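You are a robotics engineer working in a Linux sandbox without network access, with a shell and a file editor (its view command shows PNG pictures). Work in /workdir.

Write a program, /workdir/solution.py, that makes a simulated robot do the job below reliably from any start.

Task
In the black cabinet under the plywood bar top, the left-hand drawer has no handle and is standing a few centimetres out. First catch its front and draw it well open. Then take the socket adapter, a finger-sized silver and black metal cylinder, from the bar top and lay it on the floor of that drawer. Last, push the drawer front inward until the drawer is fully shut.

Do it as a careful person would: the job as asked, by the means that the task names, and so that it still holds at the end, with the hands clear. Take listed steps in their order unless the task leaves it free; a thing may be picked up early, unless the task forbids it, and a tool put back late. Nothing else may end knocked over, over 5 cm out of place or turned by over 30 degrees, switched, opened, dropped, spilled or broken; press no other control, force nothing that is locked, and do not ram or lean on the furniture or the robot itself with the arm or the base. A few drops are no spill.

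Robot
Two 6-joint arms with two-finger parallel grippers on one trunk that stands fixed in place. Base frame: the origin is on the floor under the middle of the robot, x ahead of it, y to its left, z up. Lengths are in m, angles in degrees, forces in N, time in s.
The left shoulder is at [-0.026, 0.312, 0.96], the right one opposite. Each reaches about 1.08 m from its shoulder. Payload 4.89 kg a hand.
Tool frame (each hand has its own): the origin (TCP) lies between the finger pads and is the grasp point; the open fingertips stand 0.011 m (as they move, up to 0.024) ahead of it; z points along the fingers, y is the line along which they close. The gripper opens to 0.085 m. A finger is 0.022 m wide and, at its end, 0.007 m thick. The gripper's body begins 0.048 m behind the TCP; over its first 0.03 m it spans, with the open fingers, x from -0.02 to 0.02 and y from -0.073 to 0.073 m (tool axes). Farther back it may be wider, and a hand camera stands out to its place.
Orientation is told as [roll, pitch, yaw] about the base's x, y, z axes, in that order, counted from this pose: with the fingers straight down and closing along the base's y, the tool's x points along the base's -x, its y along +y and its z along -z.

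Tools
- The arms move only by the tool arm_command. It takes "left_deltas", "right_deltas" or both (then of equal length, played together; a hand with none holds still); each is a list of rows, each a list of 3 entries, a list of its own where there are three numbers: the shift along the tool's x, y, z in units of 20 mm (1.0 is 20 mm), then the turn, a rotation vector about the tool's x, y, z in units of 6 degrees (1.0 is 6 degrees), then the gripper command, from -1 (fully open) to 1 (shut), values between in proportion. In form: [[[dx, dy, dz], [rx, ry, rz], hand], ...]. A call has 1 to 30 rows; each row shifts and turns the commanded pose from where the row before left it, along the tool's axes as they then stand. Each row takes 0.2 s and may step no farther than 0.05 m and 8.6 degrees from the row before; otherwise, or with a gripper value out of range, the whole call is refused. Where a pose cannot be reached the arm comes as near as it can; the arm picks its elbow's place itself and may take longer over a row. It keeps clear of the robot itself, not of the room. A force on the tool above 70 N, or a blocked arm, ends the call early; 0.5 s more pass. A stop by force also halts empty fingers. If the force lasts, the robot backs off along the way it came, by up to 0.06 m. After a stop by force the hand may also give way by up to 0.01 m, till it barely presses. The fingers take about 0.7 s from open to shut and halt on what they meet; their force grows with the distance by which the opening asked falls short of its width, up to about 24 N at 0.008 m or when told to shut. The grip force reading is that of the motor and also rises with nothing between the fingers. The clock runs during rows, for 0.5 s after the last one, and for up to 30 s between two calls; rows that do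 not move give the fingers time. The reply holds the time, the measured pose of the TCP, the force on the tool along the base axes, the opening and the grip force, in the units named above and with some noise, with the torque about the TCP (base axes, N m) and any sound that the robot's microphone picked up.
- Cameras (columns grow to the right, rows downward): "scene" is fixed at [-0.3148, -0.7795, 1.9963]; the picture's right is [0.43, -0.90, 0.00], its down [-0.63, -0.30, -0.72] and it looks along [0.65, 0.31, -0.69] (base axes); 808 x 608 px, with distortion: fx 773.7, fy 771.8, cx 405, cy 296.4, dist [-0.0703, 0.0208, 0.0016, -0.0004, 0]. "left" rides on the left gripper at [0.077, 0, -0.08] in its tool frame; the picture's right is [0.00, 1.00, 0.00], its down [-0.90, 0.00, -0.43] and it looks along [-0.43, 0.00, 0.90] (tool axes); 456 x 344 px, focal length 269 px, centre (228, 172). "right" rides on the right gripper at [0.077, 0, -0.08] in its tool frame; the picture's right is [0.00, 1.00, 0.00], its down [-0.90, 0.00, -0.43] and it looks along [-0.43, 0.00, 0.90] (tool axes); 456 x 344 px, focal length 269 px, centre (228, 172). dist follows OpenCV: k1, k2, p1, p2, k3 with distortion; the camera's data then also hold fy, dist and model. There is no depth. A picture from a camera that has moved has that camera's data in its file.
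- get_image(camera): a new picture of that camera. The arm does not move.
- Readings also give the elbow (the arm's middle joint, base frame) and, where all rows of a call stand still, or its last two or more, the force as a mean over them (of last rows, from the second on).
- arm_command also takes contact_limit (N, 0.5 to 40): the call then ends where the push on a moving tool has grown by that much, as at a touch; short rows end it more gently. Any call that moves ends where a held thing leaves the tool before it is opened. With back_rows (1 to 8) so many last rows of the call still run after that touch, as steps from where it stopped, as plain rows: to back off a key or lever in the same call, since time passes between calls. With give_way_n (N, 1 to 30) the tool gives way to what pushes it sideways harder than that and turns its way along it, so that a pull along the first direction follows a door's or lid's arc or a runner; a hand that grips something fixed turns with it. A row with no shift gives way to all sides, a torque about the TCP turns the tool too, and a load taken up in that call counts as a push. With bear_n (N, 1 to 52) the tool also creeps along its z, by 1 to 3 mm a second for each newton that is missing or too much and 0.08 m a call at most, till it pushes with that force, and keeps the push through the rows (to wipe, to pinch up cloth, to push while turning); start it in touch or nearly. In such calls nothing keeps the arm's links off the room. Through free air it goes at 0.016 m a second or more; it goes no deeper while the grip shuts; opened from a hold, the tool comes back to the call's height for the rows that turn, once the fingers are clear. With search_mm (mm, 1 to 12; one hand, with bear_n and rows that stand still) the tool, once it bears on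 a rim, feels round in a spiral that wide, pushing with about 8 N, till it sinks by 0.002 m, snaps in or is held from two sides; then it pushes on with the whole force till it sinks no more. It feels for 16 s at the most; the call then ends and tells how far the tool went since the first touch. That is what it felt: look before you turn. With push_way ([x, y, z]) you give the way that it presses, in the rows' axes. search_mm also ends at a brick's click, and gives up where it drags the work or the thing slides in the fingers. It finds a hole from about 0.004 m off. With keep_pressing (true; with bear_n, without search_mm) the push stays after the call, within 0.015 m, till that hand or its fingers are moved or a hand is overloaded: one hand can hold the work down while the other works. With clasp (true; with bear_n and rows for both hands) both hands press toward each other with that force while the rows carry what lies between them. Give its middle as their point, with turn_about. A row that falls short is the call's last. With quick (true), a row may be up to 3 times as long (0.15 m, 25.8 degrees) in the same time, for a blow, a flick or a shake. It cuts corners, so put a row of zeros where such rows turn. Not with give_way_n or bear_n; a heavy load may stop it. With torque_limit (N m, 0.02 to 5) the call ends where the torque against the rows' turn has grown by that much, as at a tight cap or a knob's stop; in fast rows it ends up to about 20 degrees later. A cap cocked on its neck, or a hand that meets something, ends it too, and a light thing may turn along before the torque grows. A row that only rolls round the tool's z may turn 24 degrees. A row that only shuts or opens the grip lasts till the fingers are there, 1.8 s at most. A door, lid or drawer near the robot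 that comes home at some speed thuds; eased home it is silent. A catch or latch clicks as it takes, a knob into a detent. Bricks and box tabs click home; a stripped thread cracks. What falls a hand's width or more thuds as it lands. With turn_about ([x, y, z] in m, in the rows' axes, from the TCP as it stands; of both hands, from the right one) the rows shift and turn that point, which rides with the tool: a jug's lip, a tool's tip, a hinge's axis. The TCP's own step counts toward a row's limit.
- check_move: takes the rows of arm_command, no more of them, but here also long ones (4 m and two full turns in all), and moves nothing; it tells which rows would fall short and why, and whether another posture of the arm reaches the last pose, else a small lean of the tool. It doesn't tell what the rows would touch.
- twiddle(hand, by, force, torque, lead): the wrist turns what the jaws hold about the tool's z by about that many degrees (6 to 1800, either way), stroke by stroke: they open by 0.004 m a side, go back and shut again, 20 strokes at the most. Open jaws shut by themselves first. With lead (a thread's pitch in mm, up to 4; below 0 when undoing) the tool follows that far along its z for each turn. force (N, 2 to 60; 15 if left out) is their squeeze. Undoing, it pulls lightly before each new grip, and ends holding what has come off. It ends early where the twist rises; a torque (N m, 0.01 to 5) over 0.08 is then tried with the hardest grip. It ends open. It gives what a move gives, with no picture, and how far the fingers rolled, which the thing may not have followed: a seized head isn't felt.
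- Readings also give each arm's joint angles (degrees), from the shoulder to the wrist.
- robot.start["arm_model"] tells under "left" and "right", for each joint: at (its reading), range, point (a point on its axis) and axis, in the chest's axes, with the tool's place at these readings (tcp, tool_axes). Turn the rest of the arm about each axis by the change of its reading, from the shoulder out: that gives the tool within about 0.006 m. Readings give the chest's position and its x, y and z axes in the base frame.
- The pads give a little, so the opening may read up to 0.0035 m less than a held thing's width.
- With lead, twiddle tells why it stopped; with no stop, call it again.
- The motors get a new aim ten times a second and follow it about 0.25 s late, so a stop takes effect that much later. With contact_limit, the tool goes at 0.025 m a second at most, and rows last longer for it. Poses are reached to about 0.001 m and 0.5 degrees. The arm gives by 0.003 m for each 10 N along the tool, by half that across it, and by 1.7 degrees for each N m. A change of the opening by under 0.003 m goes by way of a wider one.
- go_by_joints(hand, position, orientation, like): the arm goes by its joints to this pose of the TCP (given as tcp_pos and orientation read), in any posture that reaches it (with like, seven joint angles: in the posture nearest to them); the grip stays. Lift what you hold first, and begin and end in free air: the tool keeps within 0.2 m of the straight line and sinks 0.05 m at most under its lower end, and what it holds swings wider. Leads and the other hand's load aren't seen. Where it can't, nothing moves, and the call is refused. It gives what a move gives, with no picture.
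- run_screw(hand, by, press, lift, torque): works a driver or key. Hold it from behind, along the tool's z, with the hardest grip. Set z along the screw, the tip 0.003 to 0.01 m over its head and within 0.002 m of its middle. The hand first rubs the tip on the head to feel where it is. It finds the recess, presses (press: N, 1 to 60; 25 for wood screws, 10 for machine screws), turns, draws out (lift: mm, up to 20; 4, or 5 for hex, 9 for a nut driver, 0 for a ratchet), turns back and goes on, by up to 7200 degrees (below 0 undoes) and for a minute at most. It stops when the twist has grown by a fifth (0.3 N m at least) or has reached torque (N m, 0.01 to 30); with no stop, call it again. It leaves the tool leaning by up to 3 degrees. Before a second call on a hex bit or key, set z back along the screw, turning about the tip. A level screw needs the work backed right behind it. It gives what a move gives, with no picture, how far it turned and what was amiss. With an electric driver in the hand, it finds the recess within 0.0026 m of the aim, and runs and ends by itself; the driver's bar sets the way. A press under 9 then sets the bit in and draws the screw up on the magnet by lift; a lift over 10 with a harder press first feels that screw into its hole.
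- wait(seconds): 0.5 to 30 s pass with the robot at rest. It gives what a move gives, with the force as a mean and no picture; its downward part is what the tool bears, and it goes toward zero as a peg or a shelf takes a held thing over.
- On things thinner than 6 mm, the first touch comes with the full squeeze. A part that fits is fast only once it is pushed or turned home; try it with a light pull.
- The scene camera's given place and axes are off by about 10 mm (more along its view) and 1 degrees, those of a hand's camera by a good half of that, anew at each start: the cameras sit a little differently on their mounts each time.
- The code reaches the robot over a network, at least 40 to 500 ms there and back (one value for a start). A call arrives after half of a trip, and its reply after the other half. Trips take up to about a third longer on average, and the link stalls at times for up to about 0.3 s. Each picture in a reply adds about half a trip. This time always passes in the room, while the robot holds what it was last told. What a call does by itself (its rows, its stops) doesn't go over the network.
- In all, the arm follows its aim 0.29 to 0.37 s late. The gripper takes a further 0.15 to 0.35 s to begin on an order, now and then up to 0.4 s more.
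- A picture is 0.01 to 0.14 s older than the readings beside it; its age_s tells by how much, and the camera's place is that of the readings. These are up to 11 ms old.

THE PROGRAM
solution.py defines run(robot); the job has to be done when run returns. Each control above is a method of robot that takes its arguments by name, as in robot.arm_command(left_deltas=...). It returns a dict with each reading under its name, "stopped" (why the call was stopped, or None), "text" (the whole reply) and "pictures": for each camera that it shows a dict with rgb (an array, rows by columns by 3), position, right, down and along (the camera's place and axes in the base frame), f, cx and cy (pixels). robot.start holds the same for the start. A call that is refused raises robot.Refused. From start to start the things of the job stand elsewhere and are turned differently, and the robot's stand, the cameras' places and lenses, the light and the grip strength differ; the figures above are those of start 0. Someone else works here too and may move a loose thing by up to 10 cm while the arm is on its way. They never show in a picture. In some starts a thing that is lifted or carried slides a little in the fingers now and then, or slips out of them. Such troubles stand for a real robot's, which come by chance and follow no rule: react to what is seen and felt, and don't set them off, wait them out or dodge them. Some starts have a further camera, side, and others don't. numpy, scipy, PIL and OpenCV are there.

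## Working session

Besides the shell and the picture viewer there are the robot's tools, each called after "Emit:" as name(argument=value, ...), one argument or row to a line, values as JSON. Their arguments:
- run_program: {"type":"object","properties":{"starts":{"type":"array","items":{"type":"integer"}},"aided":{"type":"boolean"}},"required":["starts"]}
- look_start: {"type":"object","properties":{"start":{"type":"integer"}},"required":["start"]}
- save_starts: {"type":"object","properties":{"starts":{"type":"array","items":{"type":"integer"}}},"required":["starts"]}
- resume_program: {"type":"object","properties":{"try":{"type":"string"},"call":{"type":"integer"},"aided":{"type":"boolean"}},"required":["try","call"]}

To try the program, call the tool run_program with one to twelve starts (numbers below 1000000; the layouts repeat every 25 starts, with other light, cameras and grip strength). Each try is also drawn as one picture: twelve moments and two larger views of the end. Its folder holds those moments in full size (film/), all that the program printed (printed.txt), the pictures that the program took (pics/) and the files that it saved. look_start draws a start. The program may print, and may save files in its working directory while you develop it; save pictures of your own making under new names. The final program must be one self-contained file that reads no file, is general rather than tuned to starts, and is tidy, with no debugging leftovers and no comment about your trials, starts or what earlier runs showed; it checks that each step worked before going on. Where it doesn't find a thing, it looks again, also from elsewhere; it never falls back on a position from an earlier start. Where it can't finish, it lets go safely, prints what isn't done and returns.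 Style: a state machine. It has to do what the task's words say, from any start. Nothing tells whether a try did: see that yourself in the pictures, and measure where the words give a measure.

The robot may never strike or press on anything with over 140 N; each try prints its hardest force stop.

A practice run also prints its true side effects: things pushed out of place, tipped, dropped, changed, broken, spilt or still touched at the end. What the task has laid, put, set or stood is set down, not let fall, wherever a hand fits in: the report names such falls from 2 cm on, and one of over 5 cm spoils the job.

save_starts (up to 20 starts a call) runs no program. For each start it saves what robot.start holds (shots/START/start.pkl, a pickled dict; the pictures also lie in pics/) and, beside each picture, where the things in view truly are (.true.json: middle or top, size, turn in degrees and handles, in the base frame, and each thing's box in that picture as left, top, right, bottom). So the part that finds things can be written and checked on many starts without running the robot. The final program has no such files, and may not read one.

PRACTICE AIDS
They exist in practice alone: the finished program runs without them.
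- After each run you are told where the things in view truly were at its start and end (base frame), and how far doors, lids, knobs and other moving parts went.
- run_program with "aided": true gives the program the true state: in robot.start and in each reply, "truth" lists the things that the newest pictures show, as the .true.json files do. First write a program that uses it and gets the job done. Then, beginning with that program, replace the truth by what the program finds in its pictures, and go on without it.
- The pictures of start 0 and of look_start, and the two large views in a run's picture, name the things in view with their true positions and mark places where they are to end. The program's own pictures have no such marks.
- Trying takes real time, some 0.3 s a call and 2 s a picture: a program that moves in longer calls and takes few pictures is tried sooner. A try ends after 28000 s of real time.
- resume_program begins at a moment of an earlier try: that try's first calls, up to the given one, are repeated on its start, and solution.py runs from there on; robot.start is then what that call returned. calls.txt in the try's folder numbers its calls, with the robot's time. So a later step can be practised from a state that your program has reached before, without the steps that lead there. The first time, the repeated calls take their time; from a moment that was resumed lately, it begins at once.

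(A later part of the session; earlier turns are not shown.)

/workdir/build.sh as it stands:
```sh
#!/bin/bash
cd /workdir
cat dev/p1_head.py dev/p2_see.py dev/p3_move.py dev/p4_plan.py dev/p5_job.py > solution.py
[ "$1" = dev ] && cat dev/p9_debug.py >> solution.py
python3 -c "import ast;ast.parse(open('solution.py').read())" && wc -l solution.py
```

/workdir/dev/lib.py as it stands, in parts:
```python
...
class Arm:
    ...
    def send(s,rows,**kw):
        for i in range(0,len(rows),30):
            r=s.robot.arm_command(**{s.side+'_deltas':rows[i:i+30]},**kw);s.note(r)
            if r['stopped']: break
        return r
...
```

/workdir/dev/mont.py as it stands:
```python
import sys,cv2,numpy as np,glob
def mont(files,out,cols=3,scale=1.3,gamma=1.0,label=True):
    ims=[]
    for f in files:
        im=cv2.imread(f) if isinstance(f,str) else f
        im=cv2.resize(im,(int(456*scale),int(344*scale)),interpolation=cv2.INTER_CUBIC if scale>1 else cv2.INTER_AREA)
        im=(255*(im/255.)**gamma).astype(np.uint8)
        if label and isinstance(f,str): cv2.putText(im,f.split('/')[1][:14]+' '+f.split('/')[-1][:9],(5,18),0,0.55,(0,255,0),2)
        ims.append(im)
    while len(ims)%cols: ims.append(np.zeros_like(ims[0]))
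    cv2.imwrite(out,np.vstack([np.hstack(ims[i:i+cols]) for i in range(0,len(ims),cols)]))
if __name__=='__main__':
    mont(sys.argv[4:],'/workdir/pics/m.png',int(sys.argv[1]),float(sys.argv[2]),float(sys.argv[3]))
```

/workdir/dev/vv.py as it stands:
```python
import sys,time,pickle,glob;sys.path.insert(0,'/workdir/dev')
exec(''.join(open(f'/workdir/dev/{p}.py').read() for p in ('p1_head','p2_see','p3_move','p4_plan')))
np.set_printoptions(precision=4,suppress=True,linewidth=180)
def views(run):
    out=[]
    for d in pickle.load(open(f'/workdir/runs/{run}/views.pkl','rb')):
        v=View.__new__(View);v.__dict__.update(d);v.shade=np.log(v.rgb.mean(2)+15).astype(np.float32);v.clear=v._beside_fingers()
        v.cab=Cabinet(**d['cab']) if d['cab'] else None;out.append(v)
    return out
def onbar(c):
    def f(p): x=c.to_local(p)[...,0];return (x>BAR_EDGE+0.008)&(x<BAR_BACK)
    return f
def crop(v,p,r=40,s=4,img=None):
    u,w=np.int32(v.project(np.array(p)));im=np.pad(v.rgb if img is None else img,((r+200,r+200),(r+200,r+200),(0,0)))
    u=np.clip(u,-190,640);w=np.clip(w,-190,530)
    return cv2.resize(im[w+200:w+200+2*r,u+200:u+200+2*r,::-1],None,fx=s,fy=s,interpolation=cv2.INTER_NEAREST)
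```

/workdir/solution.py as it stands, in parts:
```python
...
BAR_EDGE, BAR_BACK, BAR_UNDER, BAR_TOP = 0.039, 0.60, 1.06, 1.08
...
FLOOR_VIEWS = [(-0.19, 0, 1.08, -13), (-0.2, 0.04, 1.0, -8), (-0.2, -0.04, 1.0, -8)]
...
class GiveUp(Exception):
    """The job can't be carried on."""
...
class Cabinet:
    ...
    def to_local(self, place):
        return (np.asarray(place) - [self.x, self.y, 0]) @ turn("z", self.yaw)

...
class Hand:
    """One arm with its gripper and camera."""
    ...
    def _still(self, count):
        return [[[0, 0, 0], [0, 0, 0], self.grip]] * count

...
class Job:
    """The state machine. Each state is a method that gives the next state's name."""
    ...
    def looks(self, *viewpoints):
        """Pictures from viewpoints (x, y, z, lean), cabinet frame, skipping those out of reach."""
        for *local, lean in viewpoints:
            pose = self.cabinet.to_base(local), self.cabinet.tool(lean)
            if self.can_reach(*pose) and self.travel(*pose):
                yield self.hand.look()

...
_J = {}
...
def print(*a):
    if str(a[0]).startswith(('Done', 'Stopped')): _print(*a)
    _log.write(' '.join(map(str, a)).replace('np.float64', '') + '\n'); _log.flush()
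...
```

```bash
cd /workdir && python3 - <<'EOF'
exec(open('dev/vv.py').read())
from mont import mont
V=views('011_start24')
mont([V[i].rgb[:,:,::-1].copy() for i in (4,22,23,26,31,34)],'pics/m.png',3,1.3)
EOF
```

```text
(no output)
```

View /workdir/pics/m.png

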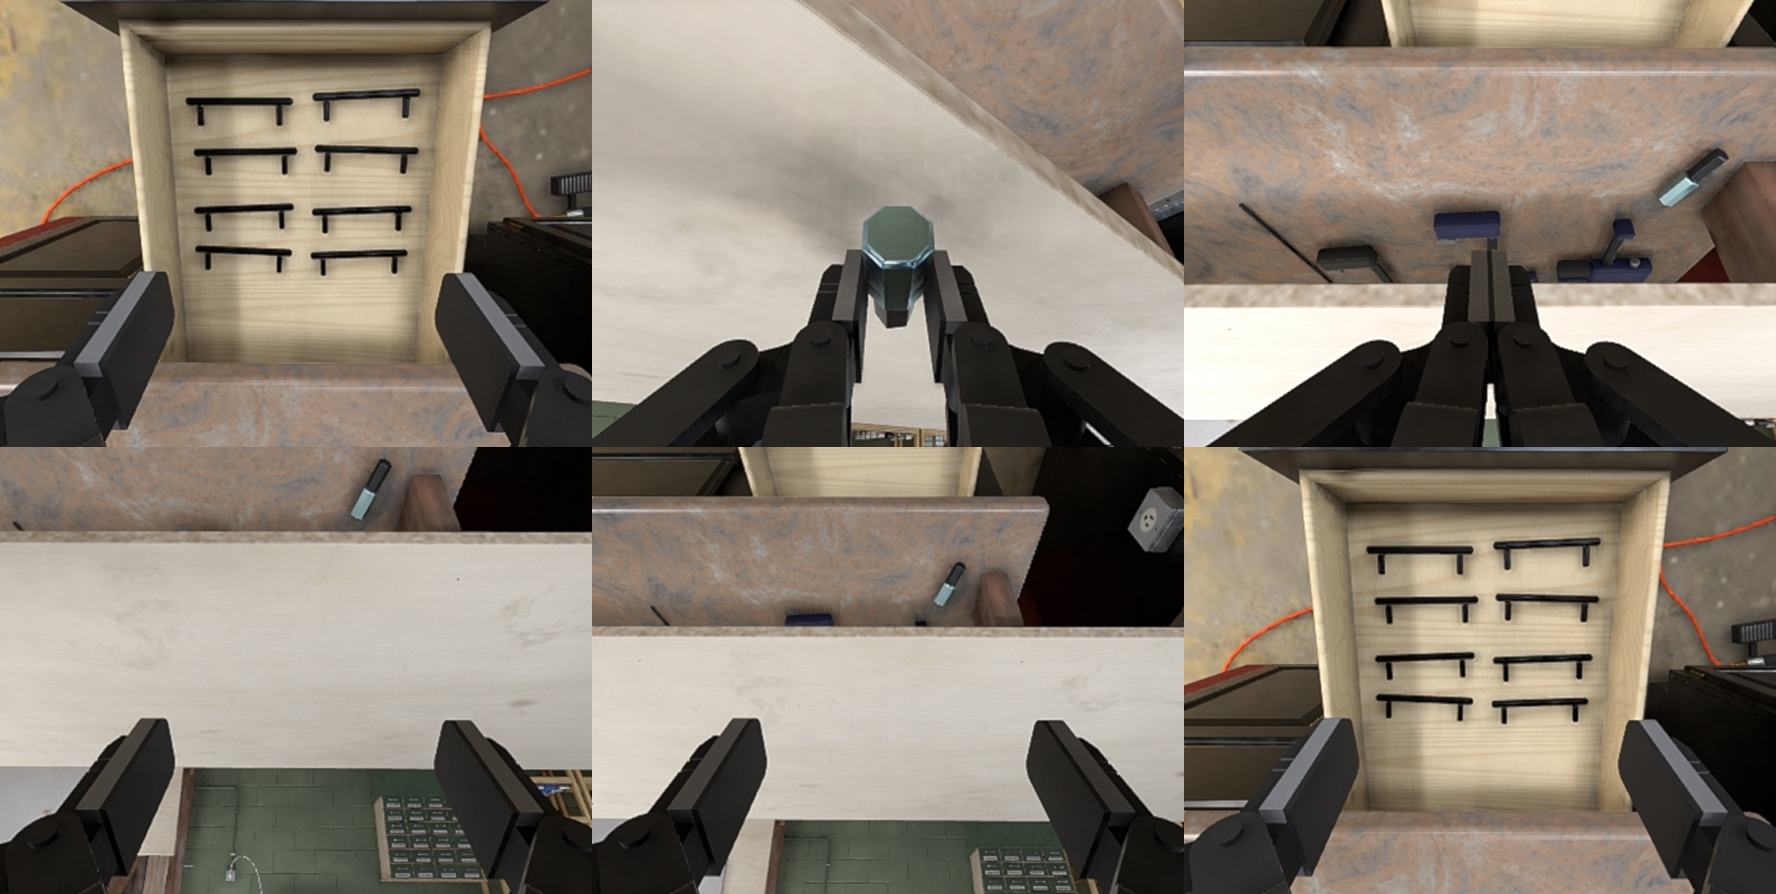

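```bash
cd /workdir && cat > dev/p9_drop.py <<'EOF'


# DEV ONLY: let the first carry into the drawer lose the adapter on the way
_carry = Job.carry
def _drop_carry(self):
    if _J.get('dropped') or self.grasp.target.point[2] > BAR_TOP:
        return _carry(self)
    rng = np.random.default_rng(int(self.robot.start['pictures']['left']['rgb'].sum()))
    x_drop = rng.choice(DROP_XS) + rng.uniform(-0.01, 0.01)
    hand = self.hand; send = Hand._send
    def _send(h, rows, **o):
        if len(rows) > 10:
            tcp, axes = h.tcp.copy(), h.axes.copy(); hit = None
            for i, row in enumerate(rows):
                tcp += axes @ row[0] * 0.02; axes = axes @ Rotation.from_rotvec(np.array(row[1]) * 6, degrees=True).as_matrix()
                if self.cabinet.to_local(tcp)[0] < x_drop: hit = i; break
            if hit is not None:
                _J['dropped'] = True; print('   DROP at', x_drop, 'row', hit)
                rows = rows[:hit] + [[r[0], r[1], -1.0] for r in rows[hit:hit + 5]]
                if len(rows) > 30: send(h, rows[:-20], **o); rows = rows[-20:]
                send(h, rows, **o); send(h, h._still(3)); return False
        return send(h, rows, **o)
    Hand._send = _send
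    try: r = _carry(self)
    finally: Hand._send = send
    if COLLECT and _J.get('dropped'):
        for v in self.looks((-0.1, 0, 1.12, 30), (-0.1, 0.15, 1.12, 30), (-0.1, -0.15, 1.12, 30), (-0.12, 0, 1.0, 30), *FLOOR_VIEWS, (-0.2, 0, 0.92, 0), (-0.14, 0.03, 0.88, 30)): pass
        raise GiveUp('collected')
    return r
Job.carry = _drop_carry
EOF
./build.sh dev; cat dev/p9_drop.py >> solution.py; echo "DROP_XS=[0.06,0.05,0.04,0.03,0.01,-0.03,-0.08]; COLLECT=True" >> solution.py
```

```text
1054 solution.py
```

Emit:
run_program(
  starts=[26,27,28,30,36,38,39,40,41,45,46,47],
)

```text
start 26: the program ran to its end; ended at 126 s after 63 calls; force stops 0; side effects: socket driver was dropped, not set down; socket adapter was let fall 16 cm into its place; picture: runs/012_start26/film.png
truly, at the start (base frame, m): far black cabinet left drawer middle [0.877, 0.084, 0.749], slid to 0.06 (shut 0.0, open 0.36); socket adapter middle [0.965, 0.087, 1.091], turned 85.0 degrees
truly, at the end (base frame, m): far black cabinet left drawer middle [0.586, 0.084, 0.749], slid to 0.3507 (shut 0.0, open 0.36); socket adapter middle [0.877, -0.001, 0.924], turned -141.0 degrees; far black cabinet left drawer floor top [0.616, 0.083, 0.722], turned -90.0 degrees; drawer pull middle [0.627, 0.162, 0.727], turned -88.0 degrees; drawer pull middle [0.686, 0.161, 0.727], turned -88.0 degrees; drawer pull middle [0.55, 0.164, 0.727], turned -91.0 degrees; drawer pull middle [0.625, 0.009, 0.727], turned -88.0 degrees; drawer pull middle [0.682, 0.006, 0.727], turned -92.0 degrees; drawer pull middle [0.553, 0.013, 0.727], turned -89.0 degrees; drawer pull middle [0.485, 0.161, 0.727], turned -88.0 degrees; drawer pull middle [0.493, 0.007, 0.727], turned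 -90.0 degrees; bar clamp middle [1.067, -0.004, 0.927], turned -176.0 degrees; bar clamp release button middle [1.024, 0.227, 0.927], slid to -0.0 (shut 0.0, open 0.004); bar clamp jaw middle [1.054, 0.202, 0.927], slid to 0.0 (shut -0.08, open 0.1)
truly, parts that move: far black cabinet left drawer slides from 0 (shut) to 360 (open) mm: 60 at the start, 60 to 350.7 on the way, 350.7 at the end; bar clamp release button slides from 0 (shut) to 4 (open) mm: -0 at the start, -0 to -0 on the way, -0 at the end; bar clamp jaw slides from -80 (shut) to 100 (open) mm: 0 at the start, 0 to 0 on the way, 0 at the end; far black cabinet left door turns from 0 (shut) to 105 (open) degrees: 0 at the start, 0 to 0 on the way, 0 at the end; bar clamp trigger slides from 0 (shut) to 10 (open) mm: -0 at the start, -0 to -0 on the way, -0 at the end
Stopped: collected. Not done: lay the adapter in it, push the drawer shut.

start 27: the program ran to its end; ended at 246 s after 107 calls; force stops 0; side effects: none; picture: runs/012_start27/film.png
truly, at the start (base frame, m): far black cabinet left drawer middle [0.827, 0.134, 0.749], slid to 0.06 (shut 0.0, open 0.36); socket adapter middle [0.881, 0.021, 1.091], turned 75.0 degrees
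truly, at the end (base frame, m): far black cabinet left drawer middle [0.536, 0.134, 0.749], slid to 0.351 (shut 0.0, open 0.36); socket adapter middle [0.881, 0.021, 1.091], turned 75.0 degrees; far black cabinet left drawer floor top [0.566, 0.133, 0.722], turned -90.0 degrees; bar clamp middle [0.96, -0.119, 0.927], turned -172.0 degrees; bar clamp trigger middle [0.961, -0.046, 0.927], slid to -0.0 (shut 0.0, open 0.01); bar clamp jaw middle [0.905, 0.063, 0.927], slid to 0.0 (shut -0.08, open 0.1); bar clamp middle [0.878, 0.046, 0.927], turned -176.0 degrees; bar clamp jaw middle [0.986, -0.1, 0.927], slid to 0.0 (shut -0.08, open 0.1); bar clamp trigger middle [0.884, 0.119, 0.927], slid to -0.0 (shut 0.0, open 0.01); long drill bit middle [0.859, -0.211, 0.917], turned -172.0 degrees; bar clamp trigger middle [0.886, 0.197, 0.927], slid to -0.0 (shut 0.0, open 0.01); bar clamp jaw middle [0.866, 0.252, 0.927], slid to 0.0 (shut -0.08, open 0.1); bar clamp release button middle [0.836, 0.277, 0.927], slid to -0.0 (shut 0.0, open 0.004); bar clamp middle [0.894, 0.269, 0.927], turned 3.0 degrees
truly, parts that move: far black cabinet left drawer slides from 0 (shut) to 360 (open) mm: 60 at the start, 60 to 351 on the way, 351 at the end; bar clamp release button slides from 0 (shut) to 4 (open) mm: -0 at the start, -0 to -0 on the way, -0 at the end; bar clamp jaw slides from -80 (shut) to 100 (open) mm: 0 at the start, 0 to 0 on the way, 0 at the end; bar clamp trigger slides from 0 (shut) to 10 (open) mm: -0 at the start, -0 to -0 on the way, -0 at the end
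Stopped: step 'hover' did not succeed. Not done: lay the adapter in it, push the drawer shut.

start 28: the program ran to its end; ended at 136 s after 57 calls; force stops 0; side effects: socket driver was dropped, not set down; picture: runs/012_start28/film.png
truly, at the start (base frame, m): far black cabinet left drawer middle [0.877, 0.134, 0.749], slid to 0.06 (shut 0.0, open 0.36); socket adapter middle [0.941, 0.237, 1.091], turned -132.0 degrees
truly, at the end (base frame, m): far black cabinet left drawer middle [0.584, 0.134, 0.749], slid to 0.3532 (shut 0.0, open 0.36); socket adapter middle [0.712, 0.03, 0.732], turned 111.0 degrees; far black cabinet left drawer floor top [0.614, 0.132, 0.722], turned -90.0 degrees; drawer pull middle [0.624, 0.212, 0.727], turned -88.0 degrees; drawer pull middle [0.684, 0.21, 0.727], turned -88.0 degrees; drawer pull middle [0.547, 0.213, 0.727], turned -91.0 degrees; drawer pull middle [0.613, 0.058, 0.727], turned -96.0 degrees; drawer pull middle [0.684, 0.06, 0.727], turned -91.0 degrees; drawer pull middle [0.55, 0.063, 0.727], turned -89.0 degrees; bar clamp release button middle [0.848, 0.2, 0.927], slid to -0.0 (shut 0.0, open 0.004); drawer pull middle [0.49, 0.057, 0.727], turned -90.0 degrees; bar clamp jaw middle [0.878, 0.175, 0.927], slid to 0.0 (shut -0.08, open 0.1); bar clamp middle [0.89, -0.031, 0.927], turned -176.0 degrees; bar clamp trigger middle [0.898, 0.119, 0.927], slid to -0.0 (shut 0.0, open 0.01); bar clamp trigger middle [0.896, 0.041, 0.927], slid to -0.0 (shut 0.0, open 0.01); bar clamp jaw middle [0.917, -0.014, 0.927], slid to 0.0 (shut -0.08, open 0.1)
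truly, parts that move: far black cabinet left drawer slides from 0 (shut) to 360 (open) mm: 60 at the start, 60 to 353.2 on the way, 353.2 at the end; bar clamp release button slides from 0 (shut) to 4 (open) mm: -0 at the start, -0 to -0 on the way, -0 at the end; bar clamp jaw slides from -80 (shut) to 100 (open) mm: 0 at the start, 0 to 0 on the way, 0 at the end; bar clamp trigger slides from 0 (shut) to 10 (open) mm: -0 at the start, -0 to -0 on the way, -0 at the end
Stopped: collected. Not done: lay the adapter in it, push the drawer shut.

start 30: the program ran to its end; ended at 114 s after 56 calls; force stops 0; side effects: socket driver was dropped, not set down; socket adapter was let fall 36 cm into its place; picture: runs/012_start30/film.png
truly, at the start (base frame, m): far black cabinet left drawer middle [0.777, -0.066, 0.749], slid to 0.06 (shut 0.0, open 0.36); socket adapter middle [0.951, -0.343, 1.091], turned -27.0 degrees; far black cabinet left drawer floor top [0.807, -0.067, 0.722], turned -90.0 degrees
truly, at the end (base frame, m): far black cabinet left drawer middle [0.482, -0.066, 0.749], slid to 0.3544 (shut 0.0, open 0.36); socket adapter middle [0.382, -0.099, 0.732], turned 81.0 degrees; far black cabinet left drawer floor top [0.513, -0.067, 0.722], turned -90.0 degrees; drawer pull middle [0.523, 0.012, 0.727], turned -88.0 degrees; drawer pull middle [0.583, 0.011, 0.727], turned -88.0 degrees; drawer pull middle [0.523, -0.141, 0.727], turned -88.0 degrees; drawer pull middle [0.446, 0.014, 0.727], turned -91.0 degrees; drawer pull middle [0.579, -0.144, 0.727], turned -92.0 degrees; drawer pull middle [0.453, -0.137, 0.727], turned -92.0 degrees; drawer pull middle [0.411, -0.142, 0.727], turned -98.0 degrees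; bar clamp release button middle [0.748, 0.031, 0.927], slid to -0.0 (shut 0.0, open 0.004); bar clamp middle [0.79, -0.2, 0.927], turned -176.0 degrees; bar clamp jaw middle [0.778, 0.006, 0.927], slid to 0.0 (shut -0.08, open 0.1); bar clamp trigger middle [0.798, -0.049, 0.927], slid to -0.0 (shut 0.0, open 0.01); bar clamp trigger middle [0.796, -0.127, 0.927], slid to -0.0 (shut 0.0, open 0.01); bar clamp jaw middle [0.817, -0.183, 0.927], slid to 0.0 (shut -0.08, open 0.1)
truly, parts that move: far black cabinet left drawer slides from 0 (shut) to 360 (open) mm: 60 at the start, 60 to 354.4 on the way, 354.4 at the end; bar clamp jaw slides from -80 (shut) to 100 (open) mm: 0 at the start, 0 to 0 on the way, 0 at the end; bar clamp trigger slides from 0 (shut) to 10 (open) mm: -0 at the start, -0 to -0 on the way, -0 at the end; bar clamp release button slides from 0 (shut) to 4 (open) mm: -0 at the start, -0 to -0 on the way, -0 at the end; far black cabinet right drawer slides from 0 (shut) to 360 (open) mm: 0 at the start, 0 to 0 on the way, 0 at the end
Stopped: collected. Not done: lay the adapter in it, push the drawer shut.

start 36: the program ran to its end; ended at 119 s after 57 calls; force stops 0; side effects: socket driver was dropped, not set down; picture: runs/012_start36/film.png
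truly, at the start (base frame, m): far black cabinet left drawer middle [0.827, 0.184, 0.749], slid to 0.06 (shut 0.0, open 0.36); socket adapter middle [0.812, 0.073, 1.091], turned -58.0 degrees
truly, at the end (base frame, m): far black cabinet left drawer middle [0.536, 0.184, 0.749], slid to 0.3504 (shut 0.0, open 0.36); socket adapter middle [0.465, 0.279, 0.737], turned -49.0 degrees; far black cabinet left drawer floor top [0.567, 0.183, 0.722], turned -90.0 degrees; drawer pull middle [0.577, 0.262, 0.727], turned -88.0 degrees; drawer pull middle [0.636, 0.261, 0.727], turned -88.0 degrees; drawer pull middle [0.5, 0.264, 0.727], turned -91.0 degrees; drawer pull middle [0.575, 0.109, 0.727], turned -88.0 degrees; drawer pull middle [0.632, 0.106, 0.727], turned -92.0 degrees; drawer pull middle [0.503, 0.113, 0.727], turned -89.0 degrees; drawer pull middle [0.429, 0.266, 0.727], turned -89.0 degrees; drawer pull middle [0.443, 0.107, 0.727], turned -90.0 degrees; bar clamp middle [0.994, 0.096, 0.927], turned -176.0 degrees
truly, parts that move: far black cabinet left drawer slides from 0 (shut) to 360 (open) mm: 60 at the start, 60 to 350.4 on the way, 350.4 at the end; bar clamp jaw slides from -80 (shut) to 100 (open) mm: 0 at the start, 0 to 0 on the way, 0 at the end; bar clamp trigger slides from 0 (shut) to 10 (open) mm: -0 at the start, -0 to -0 on the way, -0 at the end; far black cabinet left door turns from 0 (shut) to 105 (open) degrees: 0 at the start, 0 to 0 on the way, 0 at the end; bar clamp release button slides from 0 (shut) to 4 (open) mm: -0 at the start, -0 to -0 on the way, -0 at the end
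Stopped: collected. Not done: lay the adapter in it, push the drawer shut.

start 38: the program ran to its end; ended at 119 s after 56 calls; force stops 0; side effects: none; picture: runs/012_start38/film.png
truly, at the start (base frame, m): far black cabinet left drawer middle [0.877, 0.134, 0.749], slid to 0.06 (shut 0.0, open 0.36); socket adapter middle [0.998, 0.143, 1.091], turned 165.0 degrees; far black cabinet left drawer floor top [0.907, 0.132, 0.722], turned -90.0 degrees
truly, at the end (base frame, m): far black cabinet left drawer middle [0.584, 0.134, 0.749], slid to 0.3531 (shut 0.0, open 0.36); socket adapter middle [0.821, 0.148, 1.09], turned 177.0 degrees; far black cabinet left drawer floor top [0.614, 0.132, 0.722], turned -90.0 degrees; drawer pull middle [0.624, 0.212, 0.727], turned -88.0 degrees; drawer pull middle [0.684, 0.21, 0.727], turned -88.0 degrees; drawer pull middle [0.547, 0.213, 0.727], turned -91.0 degrees; drawer pull middle [0.622, 0.059, 0.727], turned -88.0 degrees; drawer pull middle [0.68, 0.056, 0.727], turned -92.0 degrees; drawer pull middle [0.55, 0.063, 0.727], turned -89.0 degrees; drawer pull middle [0.483, 0.211, 0.727], turned -88.0 degrees; drawer pull middle [0.49, 0.057, 0.727], turned -90.0 degrees; bar clamp middle [1.021, 0.045, 0.927], turned -176.0 degrees; bar clamp jaw middle [1.009, 0.252, 0.927], slid to 0.0 (shut -0.08, open 0.1); bar clamp trigger middle [1.027, 0.118, 0.927], slid to -0.0 (shut 0.0, open 0.01); bar clamp trigger middle [1.029, 0.196, 0.927], slid to -0.0 (shut 0.0, open 0.01); bar clamp jaw middle [1.048, 0.063, 0.927], slid to 0.0 (shut -0.08, open 0.1)
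truly, parts that move: far black cabinet left drawer slides from 0 (shut) to 360 (open) mm: 60 at the start, 60 to 353.1 on the way, 353.1 at the end; bar clamp jaw slides from -80 (shut) to 100 (open) mm: 0 at the start, 0 to 0 on the way, 0 at the end; bar clamp trigger slides from 0 (shut) to 10 (open) mm: -0 at the start, -0 to -0 on the way, -0 at the end; far black cabinet left door turns from 0 (shut) to 105 (open) degrees: 0 at the start, 0 to 0 on the way, 0 at the end; bar clamp release button slides from 0 (shut) to 4 (open) mm: -0 at the start, -0 to -0 on the way, -0 at the end
Stopped: collected. Not done: lay the adapter in it, push the drawer shut.

start 39: the program ran to its end; ended at 157 s after 71 calls; force stops 0; side effects: none; picture: runs/012_start39/film.png
truly, at the start (base frame, m): far black cabinet left drawer middle [0.827, -0.016, 0.749], slid to 0.06 (shut 0.0, open 0.36); socket adapter middle [0.984, -0.175, 1.091], turned -105.0 degrees; far black cabinet left drawer floor top [0.857, -0.018, 0.722], turned -90.0 degrees
truly, at the end (base frame, m): far black cabinet left drawer middle [0.535, -0.016, 0.749], slid to 0.3518 (shut 0.0, open 0.36); socket adapter middle [0.801, -0.094, 1.09], turned -88.0 degrees; far black cabinet left drawer floor top [0.565, -0.018, 0.722], turned -90.0 degrees; drawer pull middle [0.576, 0.062, 0.727], turned -88.0 degrees; drawer pull middle [0.635, 0.06, 0.727], turned -88.0 degrees; drawer pull middle [0.499, 0.063, 0.727], turned -91.0 degrees; drawer pull middle [0.574, -0.091, 0.727], turned -88.0 degrees; drawer pull middle [0.631, -0.094, 0.727], turned -92.0 degrees; drawer pull middle [0.501, -0.087, 0.727], turned -89.0 degrees; bar clamp release button middle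 [0.798, 0.058, 0.927], slid to -0.0 (shut 0.0, open 0.004); bar clamp jaw middle [0.828, 0.033, 0.927], slid to 0.0 (shut -0.08, open 0.1); bar clamp middle [0.839, -0.173, 0.927], turned -176.0 degrees; bar clamp trigger middle [0.848, -0.023, 0.927], slid to -0.0 (shut 0.0, open 0.01); bar clamp trigger middle [0.846, -0.101, 0.927], slid to -0.0 (shut 0.0, open 0.01); bar clamp jaw middle [0.867, -0.156, 0.927], slid to 0.0 (shut -0.08, open 0.1); bar clamp middle [0.856, 0.05, 0.927], turned 3.0 degrees
truly, parts that move: far black cabinet left drawer slides from 0 (shut) to 360 (open) mm: 60 at the start, 60 to 351.8 on the way, 351.8 at the end; bar clamp jaw slides from -80 (shut) to 100 (open) mm: 0 at the start, 0 to 0 on the way, 0 at the end; bar clamp trigger slides from 0 (shut) to 10 (open) mm: -0 at the start, -0 to -0 on the way, -0 at the end; bar clamp release button slides from 0 (shut) to 4 (open) mm: -0 at the start, -0 to -0 on the way, -0 at the end
Stopped: collected. Not done: lay the adapter in it, push the drawer shut.

start 40: the program ran to its end; ended at 114 s after 56 calls; force stops 0; side effects: drawer pull was pushed out of place; socket driver was dropped, not set down; picture: runs/012_start40/film.png
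truly, at the start (base frame, m): far black cabinet left drawer middle [0.827, -0.216, 0.749], slid to 0.06 (shut 0.0, open 0.36); socket adapter middle [0.99, -0.118, 1.091], turned 32.0 degrees; far black cabinet left drawer floor top [0.857, -0.217, 0.722], turned -90.0 degrees
truly, at the end (base frame, m): far black cabinet left drawer middle [0.536, -0.216, 0.749], slid to 0.3511 (shut 0.0, open 0.36); socket adapter middle [0.735, -0.097, 0.732], turned 93.0 degrees; far black cabinet left drawer floor top [0.566, -0.217, 0.722], turned -90.0 degrees; drawer pull middle [0.636, -0.139, 0.727], turned -88.0 degrees; drawer pull middle [0.526, -0.135, 0.727], turned -85.0 degrees; drawer pull middle [0.574, -0.291, 0.727], turned -88.0 degrees; drawer pull middle [0.631, -0.294, 0.727], turned -92.0 degrees; drawer pull middle [0.502, -0.287, 0.727], turned -89.0 degrees; drawer pull middle [0.467, -0.134, 0.727], turned -88.0 degrees; bar clamp release button middle [0.798, -0.24, 0.927], slid to -0.0 (shut 0.0, open 0.004); drawer pull middle [0.442, -0.293, 0.727], turned -90.0 degrees; bar clamp jaw middle [0.828, -0.265, 0.927], slid to 0.0 (shut -0.08, open 0.1); bar clamp trigger middle [0.848, -0.32, 0.927], slid to -0.0 (shut 0.0, open 0.01); bar clamp middle [0.84, -0.471, 0.927], turned -176.0 degrees; bar clamp trigger middle [0.846, -0.398, 0.927], slid to -0.0 (shut 0.0, open 0.01); bar clamp middle [0.856, -0.248, 0.927], turned 3.0 degrees
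truly, parts that move: far black cabinet left drawer slides from 0 (shut) to 360 (open) mm: 60 at the start, 60 to 351.1 on the way, 351.1 at the end; bar clamp trigger slides from 0 (shut) to 10 (open) mm: -0 at the start, -0 to -0 on the way, -0 at the end; bar clamp release button slides from 0 (shut) to 4 (open) mm: -0 at the start, -0 to -0 on the way, -0 at the end; bar clamp jaw slides from -80 (shut) to 100 (open) mm: 0 at the start, 0 to 0 on the way, 0 at the end
Stopped: collected. Not done: lay the adapter in it, push the drawer shut.

start 41: the program ran to its end; ended at 109 s after 57 calls; force stops 0; side effects: socket driver was dropped, not set down; picture: runs/012_start41/film.png
truly, at the start (base frame, m): far black cabinet left drawer middle [0.877, 0.084, 0.749], slid to 0.06 (shut 0.0, open 0.36); socket adapter middle [0.868, 0.291, 1.091], turned 124.0 degrees; far black cabinet left drawer floor top [0.907, 0.082, 0.722], turned -90.0 degrees
truly, at the end (base frame, m): far black cabinet left drawer middle [0.586, 0.084, 0.749], slid to 0.3504 (shut 0.0, open 0.36); socket adapter middle [0.784, 0.17, 0.732], turned -19.0 degrees; far black cabinet left drawer floor top [0.617, 0.082, 0.722], turned -90.0 degrees; drawer pull middle [0.627, 0.162, 0.727], turned -88.0 degrees; drawer pull middle [0.687, 0.16, 0.727], turned -88.0 degrees; drawer pull middle [0.55, 0.163, 0.727], turned -91.0 degrees; drawer pull middle [0.625, 0.009, 0.727], turned -88.0 degrees; drawer pull middle [0.682, 0.006, 0.727], turned -92.0 degrees; drawer pull middle [0.553, 0.013, 0.727], turned -89.0 degrees; drawer pull middle [0.493, 0.007, 0.727], turned -90.0 degrees; bar clamp release button middle [0.848, 0.048, 0.927], slid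 to -0.0 (shut 0.0, open 0.004); bar clamp jaw middle [0.878, 0.023, 0.927], slid to 0.0 (shut -0.08, open 0.1); bar clamp trigger middle [0.898, -0.033, 0.927], slid to -0.0 (shut 0.0, open 0.01); bar clamp middle [0.889, -0.183, 0.927], turned -176.0 degrees; bar clamp trigger middle [0.896, -0.111, 0.927], slid to -0.0 (shut 0.0, open 0.01); bar clamp middle [0.906, 0.04, 0.927], turned 3.0 degrees
truly, parts that move: far black cabinet left drawer slides from 0 (shut) to 360 (open) mm: 60 at the start, 60 to 350.4 on the way, 350.4 at the end; bar clamp release button slides from 0 (shut) to 4 (open) mm: -0 at the start, -0 to -0 on the way, -0 at the end; bar clamp jaw slides from -80 (shut) to 100 (open) mm: 0 at the start, 0 to 0 on the way, 0 at the end; bar clamp trigger slides from 0 (shut) to 10 (open) mm: -0 at the start, -0 to -0 on the way, -0 at the end
Stopped: collected. Not done: lay the adapter in it, push the drawer shut.

start 45: the program ran to its end; ended at 117 s after 57 calls; force stops 0; side effects: socket driver on the floor; socket driver was dropped, not set down; picture: runs/012_start45/film.png
truly, at the start (base frame, m): far black cabinet left drawer middle [0.877, 0.134, 0.749], slid to 0.06 (shut 0.0, open 0.36); socket adapter middle [0.932, -0.048, 1.091], turned -70.0 degrees
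truly, at the end (base frame, m): far black cabinet left drawer middle [0.587, 0.134, 0.749], slid to 0.3496 (shut 0.0, open 0.36); socket adapter middle [0.724, -0.046, 0.01], turned -96.0 degrees; far black cabinet left drawer floor top [0.617, 0.132, 0.722], turned -90.0 degrees; drawer pull middle [0.628, 0.212, 0.727], turned -88.0 degrees; drawer pull middle [0.687, 0.21, 0.727], turned -88.0 degrees; drawer pull middle [0.551, 0.213, 0.727], turned -91.0 degrees; drawer pull middle [0.626, 0.059, 0.727], turned -88.0 degrees; drawer pull middle [0.683, 0.056, 0.727], turned -92.0 degrees; drawer pull middle [0.554, 0.063, 0.727], turned -89.0 degrees; drawer pull middle [0.494, 0.057, 0.727], turned -90.0 degrees; bar clamp middle [0.949, 0.046, 0.927], turned -176.0 degrees; bar clamp release button middle [0.907, 0.277, 0.927], slid to -0.0 (shut 0.0, open 0.004); bar clamp jaw middle [0.937, 0.252, 0.927], slid to 0.0 (shut -0.08, open 0.1); bar clamp trigger middle [0.955, 0.118, 0.927], slid to -0.0 (shut 0.0, open 0.01); bar clamp trigger middle [0.957, 0.196, 0.927], slid to -0.0 (shut 0.0, open 0.01); bar clamp jaw middle [0.976, 0.063, 0.927], slid to 0.0 (shut -0.08, open 0.1)
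truly, parts that move: far black cabinet left drawer slides from 0 (shut) to 360 (open) mm: 60 at the start, 60 to 349.6 on the way, 349.6 at the end; bar clamp release button slides from 0 (shut) to 4 (open) mm: -0 at the start, -0 to -0 on the way, -0 at the end; bar clamp jaw slides from -80 (shut) to 100 (open) mm: 0 at the start, 0 to 0 on the way, 0 at the end; bar clamp trigger slides from 0 (shut) to 10 (open) mm: -0 at the start, -0 to -0 on the way, -0 at the end; far black cabinet right drawer slides from 0 (shut) to 360 (open) mm: 0 at the start, 0 to 0 on the way, 0 at the end
Stopped: collected. Not done: lay the adapter in it, push the drawer shut.

start 46: the program ran to its end; ended at 121 s after 56 calls; force stops 0; side effects: socket driver was dropped, not set down; socket adapter was let fall 37 cm into its place; picture: runs/012_start46/film.png
truly, at the start (base frame, m): far black cabinet left drawer middle [0.827, 0.134, 0.749], slid to 0.06 (shut 0.0, open 0.36); socket adapter middle [0.948, 0.104, 1.091], turned -74.0 degrees; far black cabinet left drawer floor top [0.857, 0.132, 0.722], turned -90.0 degrees
truly, at the end (base frame, m): far black cabinet left drawer middle [0.536, 0.134, 0.749], slid to 0.351 (shut 0.0, open 0.36); socket adapter middle [0.584, 0.22, 0.736], turned -79.0 degrees; far black cabinet left drawer floor top [0.566, 0.132, 0.722], turned -90.0 degrees; drawer pull middle [0.58, 0.207, 0.727], turned -87.0 degrees; drawer pull middle [0.636, 0.21, 0.727], turned -88.0 degrees; drawer pull middle [0.499, 0.213, 0.727], turned -91.0 degrees; drawer pull middle [0.574, 0.059, 0.727], turned -88.0 degrees; drawer pull middle [0.632, 0.056, 0.727], turned -92.0 degrees; drawer pull middle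 [0.502, 0.063, 0.727], turned -89.0 degrees; bar clamp release button middle [0.798, 0.163, 0.927], slid to -0.0 (shut 0.0, open 0.004); bar clamp jaw middle [0.828, 0.138, 0.927], slid to 0.0 (shut -0.08, open 0.1); bar clamp trigger middle [0.848, 0.082, 0.927], slid to -0.0 (shut 0.0, open 0.01); bar clamp middle [0.84, -0.068, 0.927], turned -176.0 degrees; bar clamp trigger middle [0.846, 0.004, 0.927], slid to -0.0 (shut 0.0, open 0.01); bar clamp middle [0.856, 0.155, 0.927], turned 3.0 degrees; bar clamp jaw middle [0.867, -0.051, 0.927], slid to 0.0 (shut -0.08, open 0.1)
truly, parts that move: far black cabinet left drawer slides from 0 (shut) to 360 (open) mm: 60 at the start, 60 to 351 on the way, 351 at the end; bar clamp release button slides from 0 (shut) to 4 (open) mm: -0 at the start, -0 to -0 on the way, -0 at the end; bar clamp jaw slides from -80 (shut) to 100 (open) mm: 0 at the start, 0 to 0 on the way, 0 at the end; bar clamp trigger slides from 0 (shut) to 10 (open) mm: -0 at the start, -0 to -0 on the way, -0 at the end
Stopped: collected. Not done: lay the adapter in it, push the drawer shut.

start 47: the program ran to its end; ended at 114 s after 57 calls; force stops 0; side effects: socket driver was dropped, not set down; socket adapter was let fall 17 cm into its place; picture: runs/012_start47/film.png
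truly, at the start (base frame, m): far black cabinet left drawer middle [0.827, 0.084, 0.749], slid to 0.06 (shut 0.0, open 0.36); socket adapter middle [0.966, 0.199, 1.091], turned -110.0 degrees; far black cabinet left drawer floor top [0.857, 0.082, 0.722], turned -90.0 degrees
truly, at the end (base frame, m): far black cabinet left drawer middle [0.537, 0.084, 0.749], slid to 0.3496 (shut 0.0, open 0.36); socket adapter middle [0.717, 0.165, 0.924], turned -138.0 degrees; far black cabinet left drawer floor top [0.567, 0.082, 0.722], turned -90.0 degrees; drawer pull middle [0.578, 0.162, 0.727], turned -88.0 degrees; drawer pull middle [0.637, 0.16, 0.727], turned -88.0 degrees; drawer pull middle [0.501, 0.163, 0.727], turned -91.0 degrees; drawer pull middle [0.576, 0.009, 0.727], turned -88.0 degrees; drawer pull middle [0.633, 0.006, 0.727], turned -92.0 degrees; drawer pull middle [0.504, 0.013, 0.727], turned -89.0 degrees; drawer pull middle [0.444, 0.007, 0.727], turned -90.0 degrees; bar clamp middle [0.944, -0.004, 0.927], turned -176.0 degrees; bar clamp jaw middle [0.932, 0.202, 0.927], slid to 0.0 (shut -0.08, open 0.1); bar clamp trigger middle [0.95, 0.068, 0.927], slid to -0.0 (shut 0.0, open 0.01); bar clamp trigger middle [0.952, 0.146, 0.927], slid to -0.0 (shut 0.0, open 0.01); bar clamp jaw middle [0.971, 0.013, 0.927], slid to 0.0 (shut -0.08, open 0.1)
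truly, parts that move: far black cabinet left drawer slides from 0 (shut) to 360 (open) mm: 60 at the start, 60 to 349.6 on the way, 349.6 at the end; bar clamp jaw slides from -80 (shut) to 100 (open) mm: 0 at the start, 0 to 0 on the way, 0 at the end; bar clamp trigger slides from 0 (shut) to 10 (open) mm: -0 at the start, -0 to -0 on the way, -0 at the end; far black cabinet left door turns from 0 (shut) to 105 (open) degrees: 0 at the start, 0 to 0 on the way, 0 at the end; bar clamp release button slides from 0 (shut) to 4 (open) mm: -0 at the start, -0 to -0 on the way, -0 at the end
Stopped: collected. Not done: lay the adapter in it, push the drawer shut.
```

```bash
cd /workdir && cut -c1-260 runs/012_start27/log.txt | sed -n 33,62p; python3 - <<'EOF'
exec(open('dev/vv.py').read())
from mont import mont
V=views('012_start27')
mont([V[i].rgb[:,:,::-1].copy() for i in (5,6,7,8,9,10)],'pics/m.png',3,1.3)
EOF
```

```text
== find_adapter
   l 4  at [-0.1887 -0.0008  1.1603] F [0.1, -0.9, -0.1] w 0.0852 t 52.6   
   l 8  at [-0.0805 -0.0012  1.3321] F [-0.1, 0.4, 0.2] w 0.0852 t 54.9   
   view 5
    find_adapter Adapter(middle=array([0.8819, 0.0192, 1.091 ]), heading=(255.3454480897517)) 0.3s
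== hover
   l 15  at [-0.4159  0.37    1.2992] F [0.2, 0.1, -0.3] w 0.0852 t 59.3   
   r 17  at [-0.0602 -0.201   1.2016] F [-0.7, -0.1, 0.0] w 0.0852 t 63.4   
   view 6
    fit_mount [ 0.0021 -0.0022  0.0054 -0.0012 -0.0002 -0.002 ] 1.1s
   r 12  at [ 0.1462 -0.1892  1.1961] F [-0.4, 0.5, 0.1] w 0.0852 t 67.8   
   view 7
    find_adapter Adapter(middle=array([0.8801, 0.0203, 1.091 ]), heading=(255.1422598828099)) 2.7s
    right 0.022 Hold(point=array([0.8775, 0.0107, 1.091 ]), heading=(435.14225988280987), lean=38) Hold(point=array([0.6728, 0.0661, 0.733 ]), heading=(0.1565527651709026), lean=38) [-0.0444 -0.067   0.733 ]
== grip
   r 6  at [ 0.1494 -0.1578  1.1466] F [-0.6, 0.7, 0.0] w 0.0852 t 72.6   
   view 8
    find_adapter Adapter(middle=array([0.8807, 0.0083, 1.091 ]), heading=(77.31753671096209)) 2.6s
   r 6  at [ 0.1388 -0.196   1.197 ] F [0.9, 0.2, -1.1] w 0.0852 t 77.4   
== hover
   r 3  at [ 0.15   -0.1839  1.1972] F [0.3, 0.9, -0.5] w 0.0852 t 78.9   
   view 9
    find_adapter Adapter(middle=array([0.8802, 0.0207, 1.091 ]), heading=(255.31454284846416)) 2.5s
    right 0.022 Hold(point=array([0.8829, 0.0181, 1.091 ]), heading=(77.31753671096209), lean=38) Hold(point=array([0.6928, 0.0661, 0.733 ]), heading=(0.1565527651709026), lean=38) [-0.0244 -0.067   0.733 ]
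== hover
   r 3  at [ 0.1424 -0.1888  1.1966] F [0.3, 1.1, 0.3] w 0.0852 t 83.3   
   view 10
    find_adapter Adapter(middle=array([0.8801, 0.0201, 1.091 ]), heading=(255.02697050669326)) 3.0s
    right 0.022 Hold(point=array([0.8776, 0.0105, 1.091 ]), heading=(435.02697050669326), lean=38) Hold(point=array([0.6728, 0.0661, 0.733 ]), heading=(0.1565527651709026), lean=38) [-0.0444 -0.067   0.733 ]
== grip
```

View /workdir/pics/m.png

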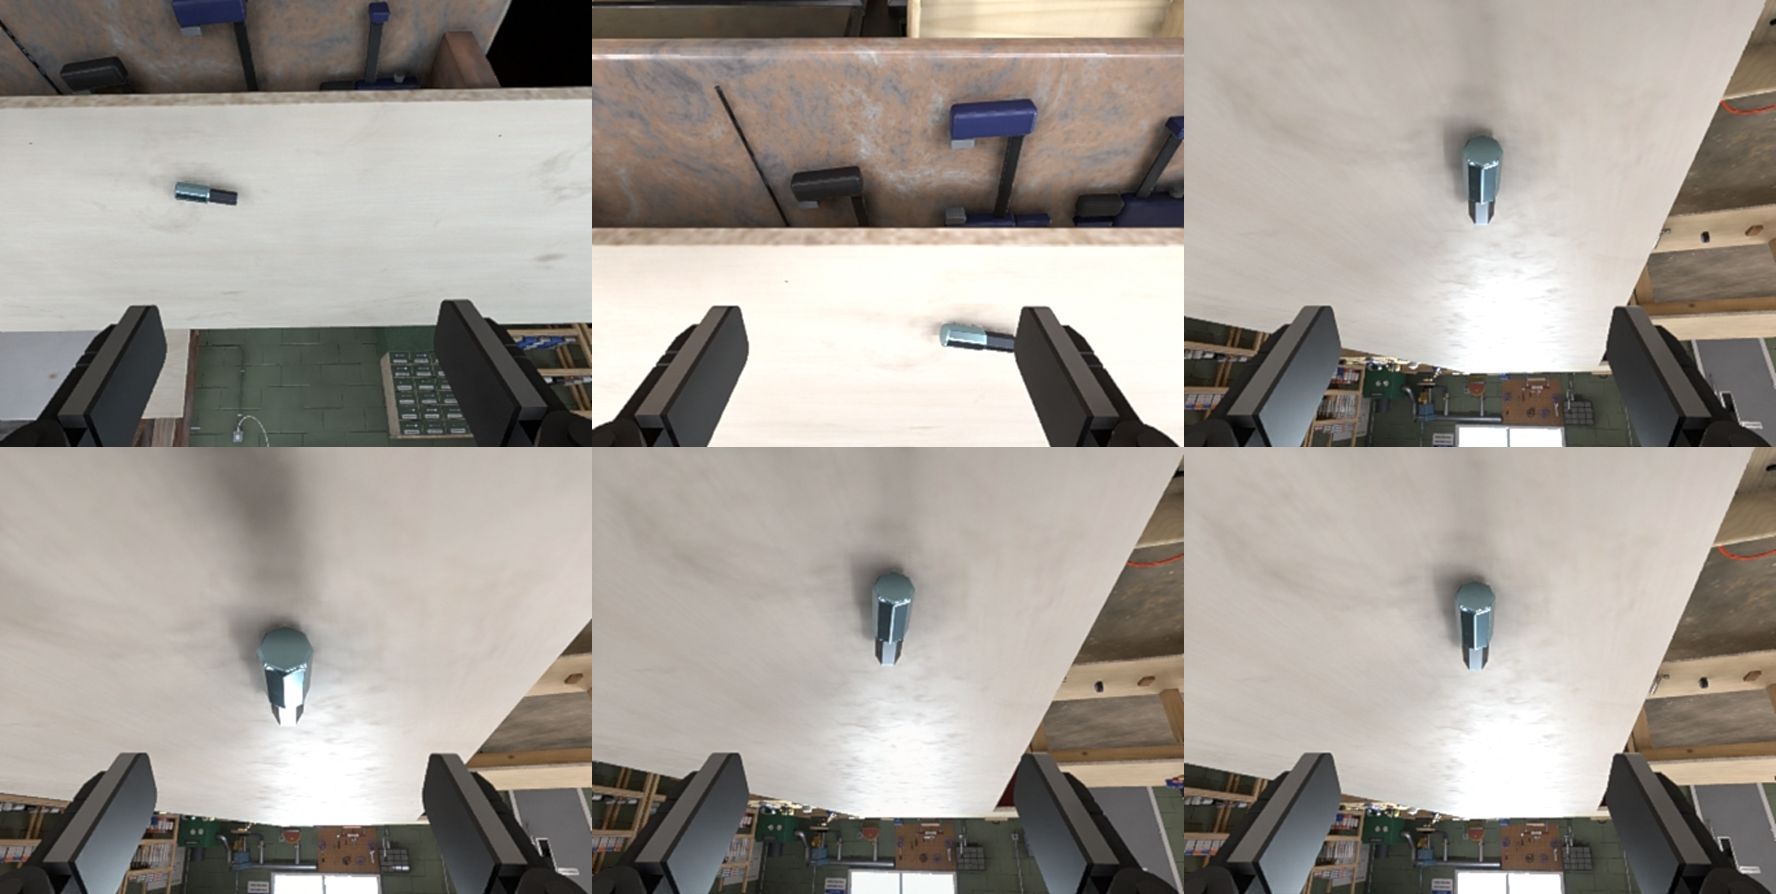

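```bash
cd /workdir && python3 - <<'EOF'
exec(open('dev/vv.py').read())
from mont import mont
ims=[]
for s in (26,47,28,30,36,40,41,46):
    V=views(f'012_start{s}');print(s,len(V),[tuple(V[-1].cab.to_local(v.position).round(2)) for v in V[-9:]][0])
    k=(-9,-6) if s in (26,47) else (-5,-2)
    ims+=[V[i].rgb[:,:,::-1].copy() for i in k]
mont(ims,'pics/m.png',4,1.05)
EOF
```

```text
26 22 (np.float64(-0.22), np.float64(0.0), np.float64(1.16))
47 19 (np.float64(-0.2), np.float64(0.0), np.float64(1.15))
28 19 (np.float64(-0.2), np.float64(0.01), np.float64(1.16))
30 19 (np.float64(-0.21), np.float64(0.0), np.float64(1.16))
36 19 (np.float64(-0.21), np.float64(-0.0), np.float64(1.15))
40 19 (np.float64(-0.22), np.float64(-0.0), np.float64(1.15))
41 19 (np.float64(-0.2), np.float64(-0.0), np.float64(1.15))
46 19 (np.float64(-0.2), np.float64(0.0), np.float64(1.15))
```

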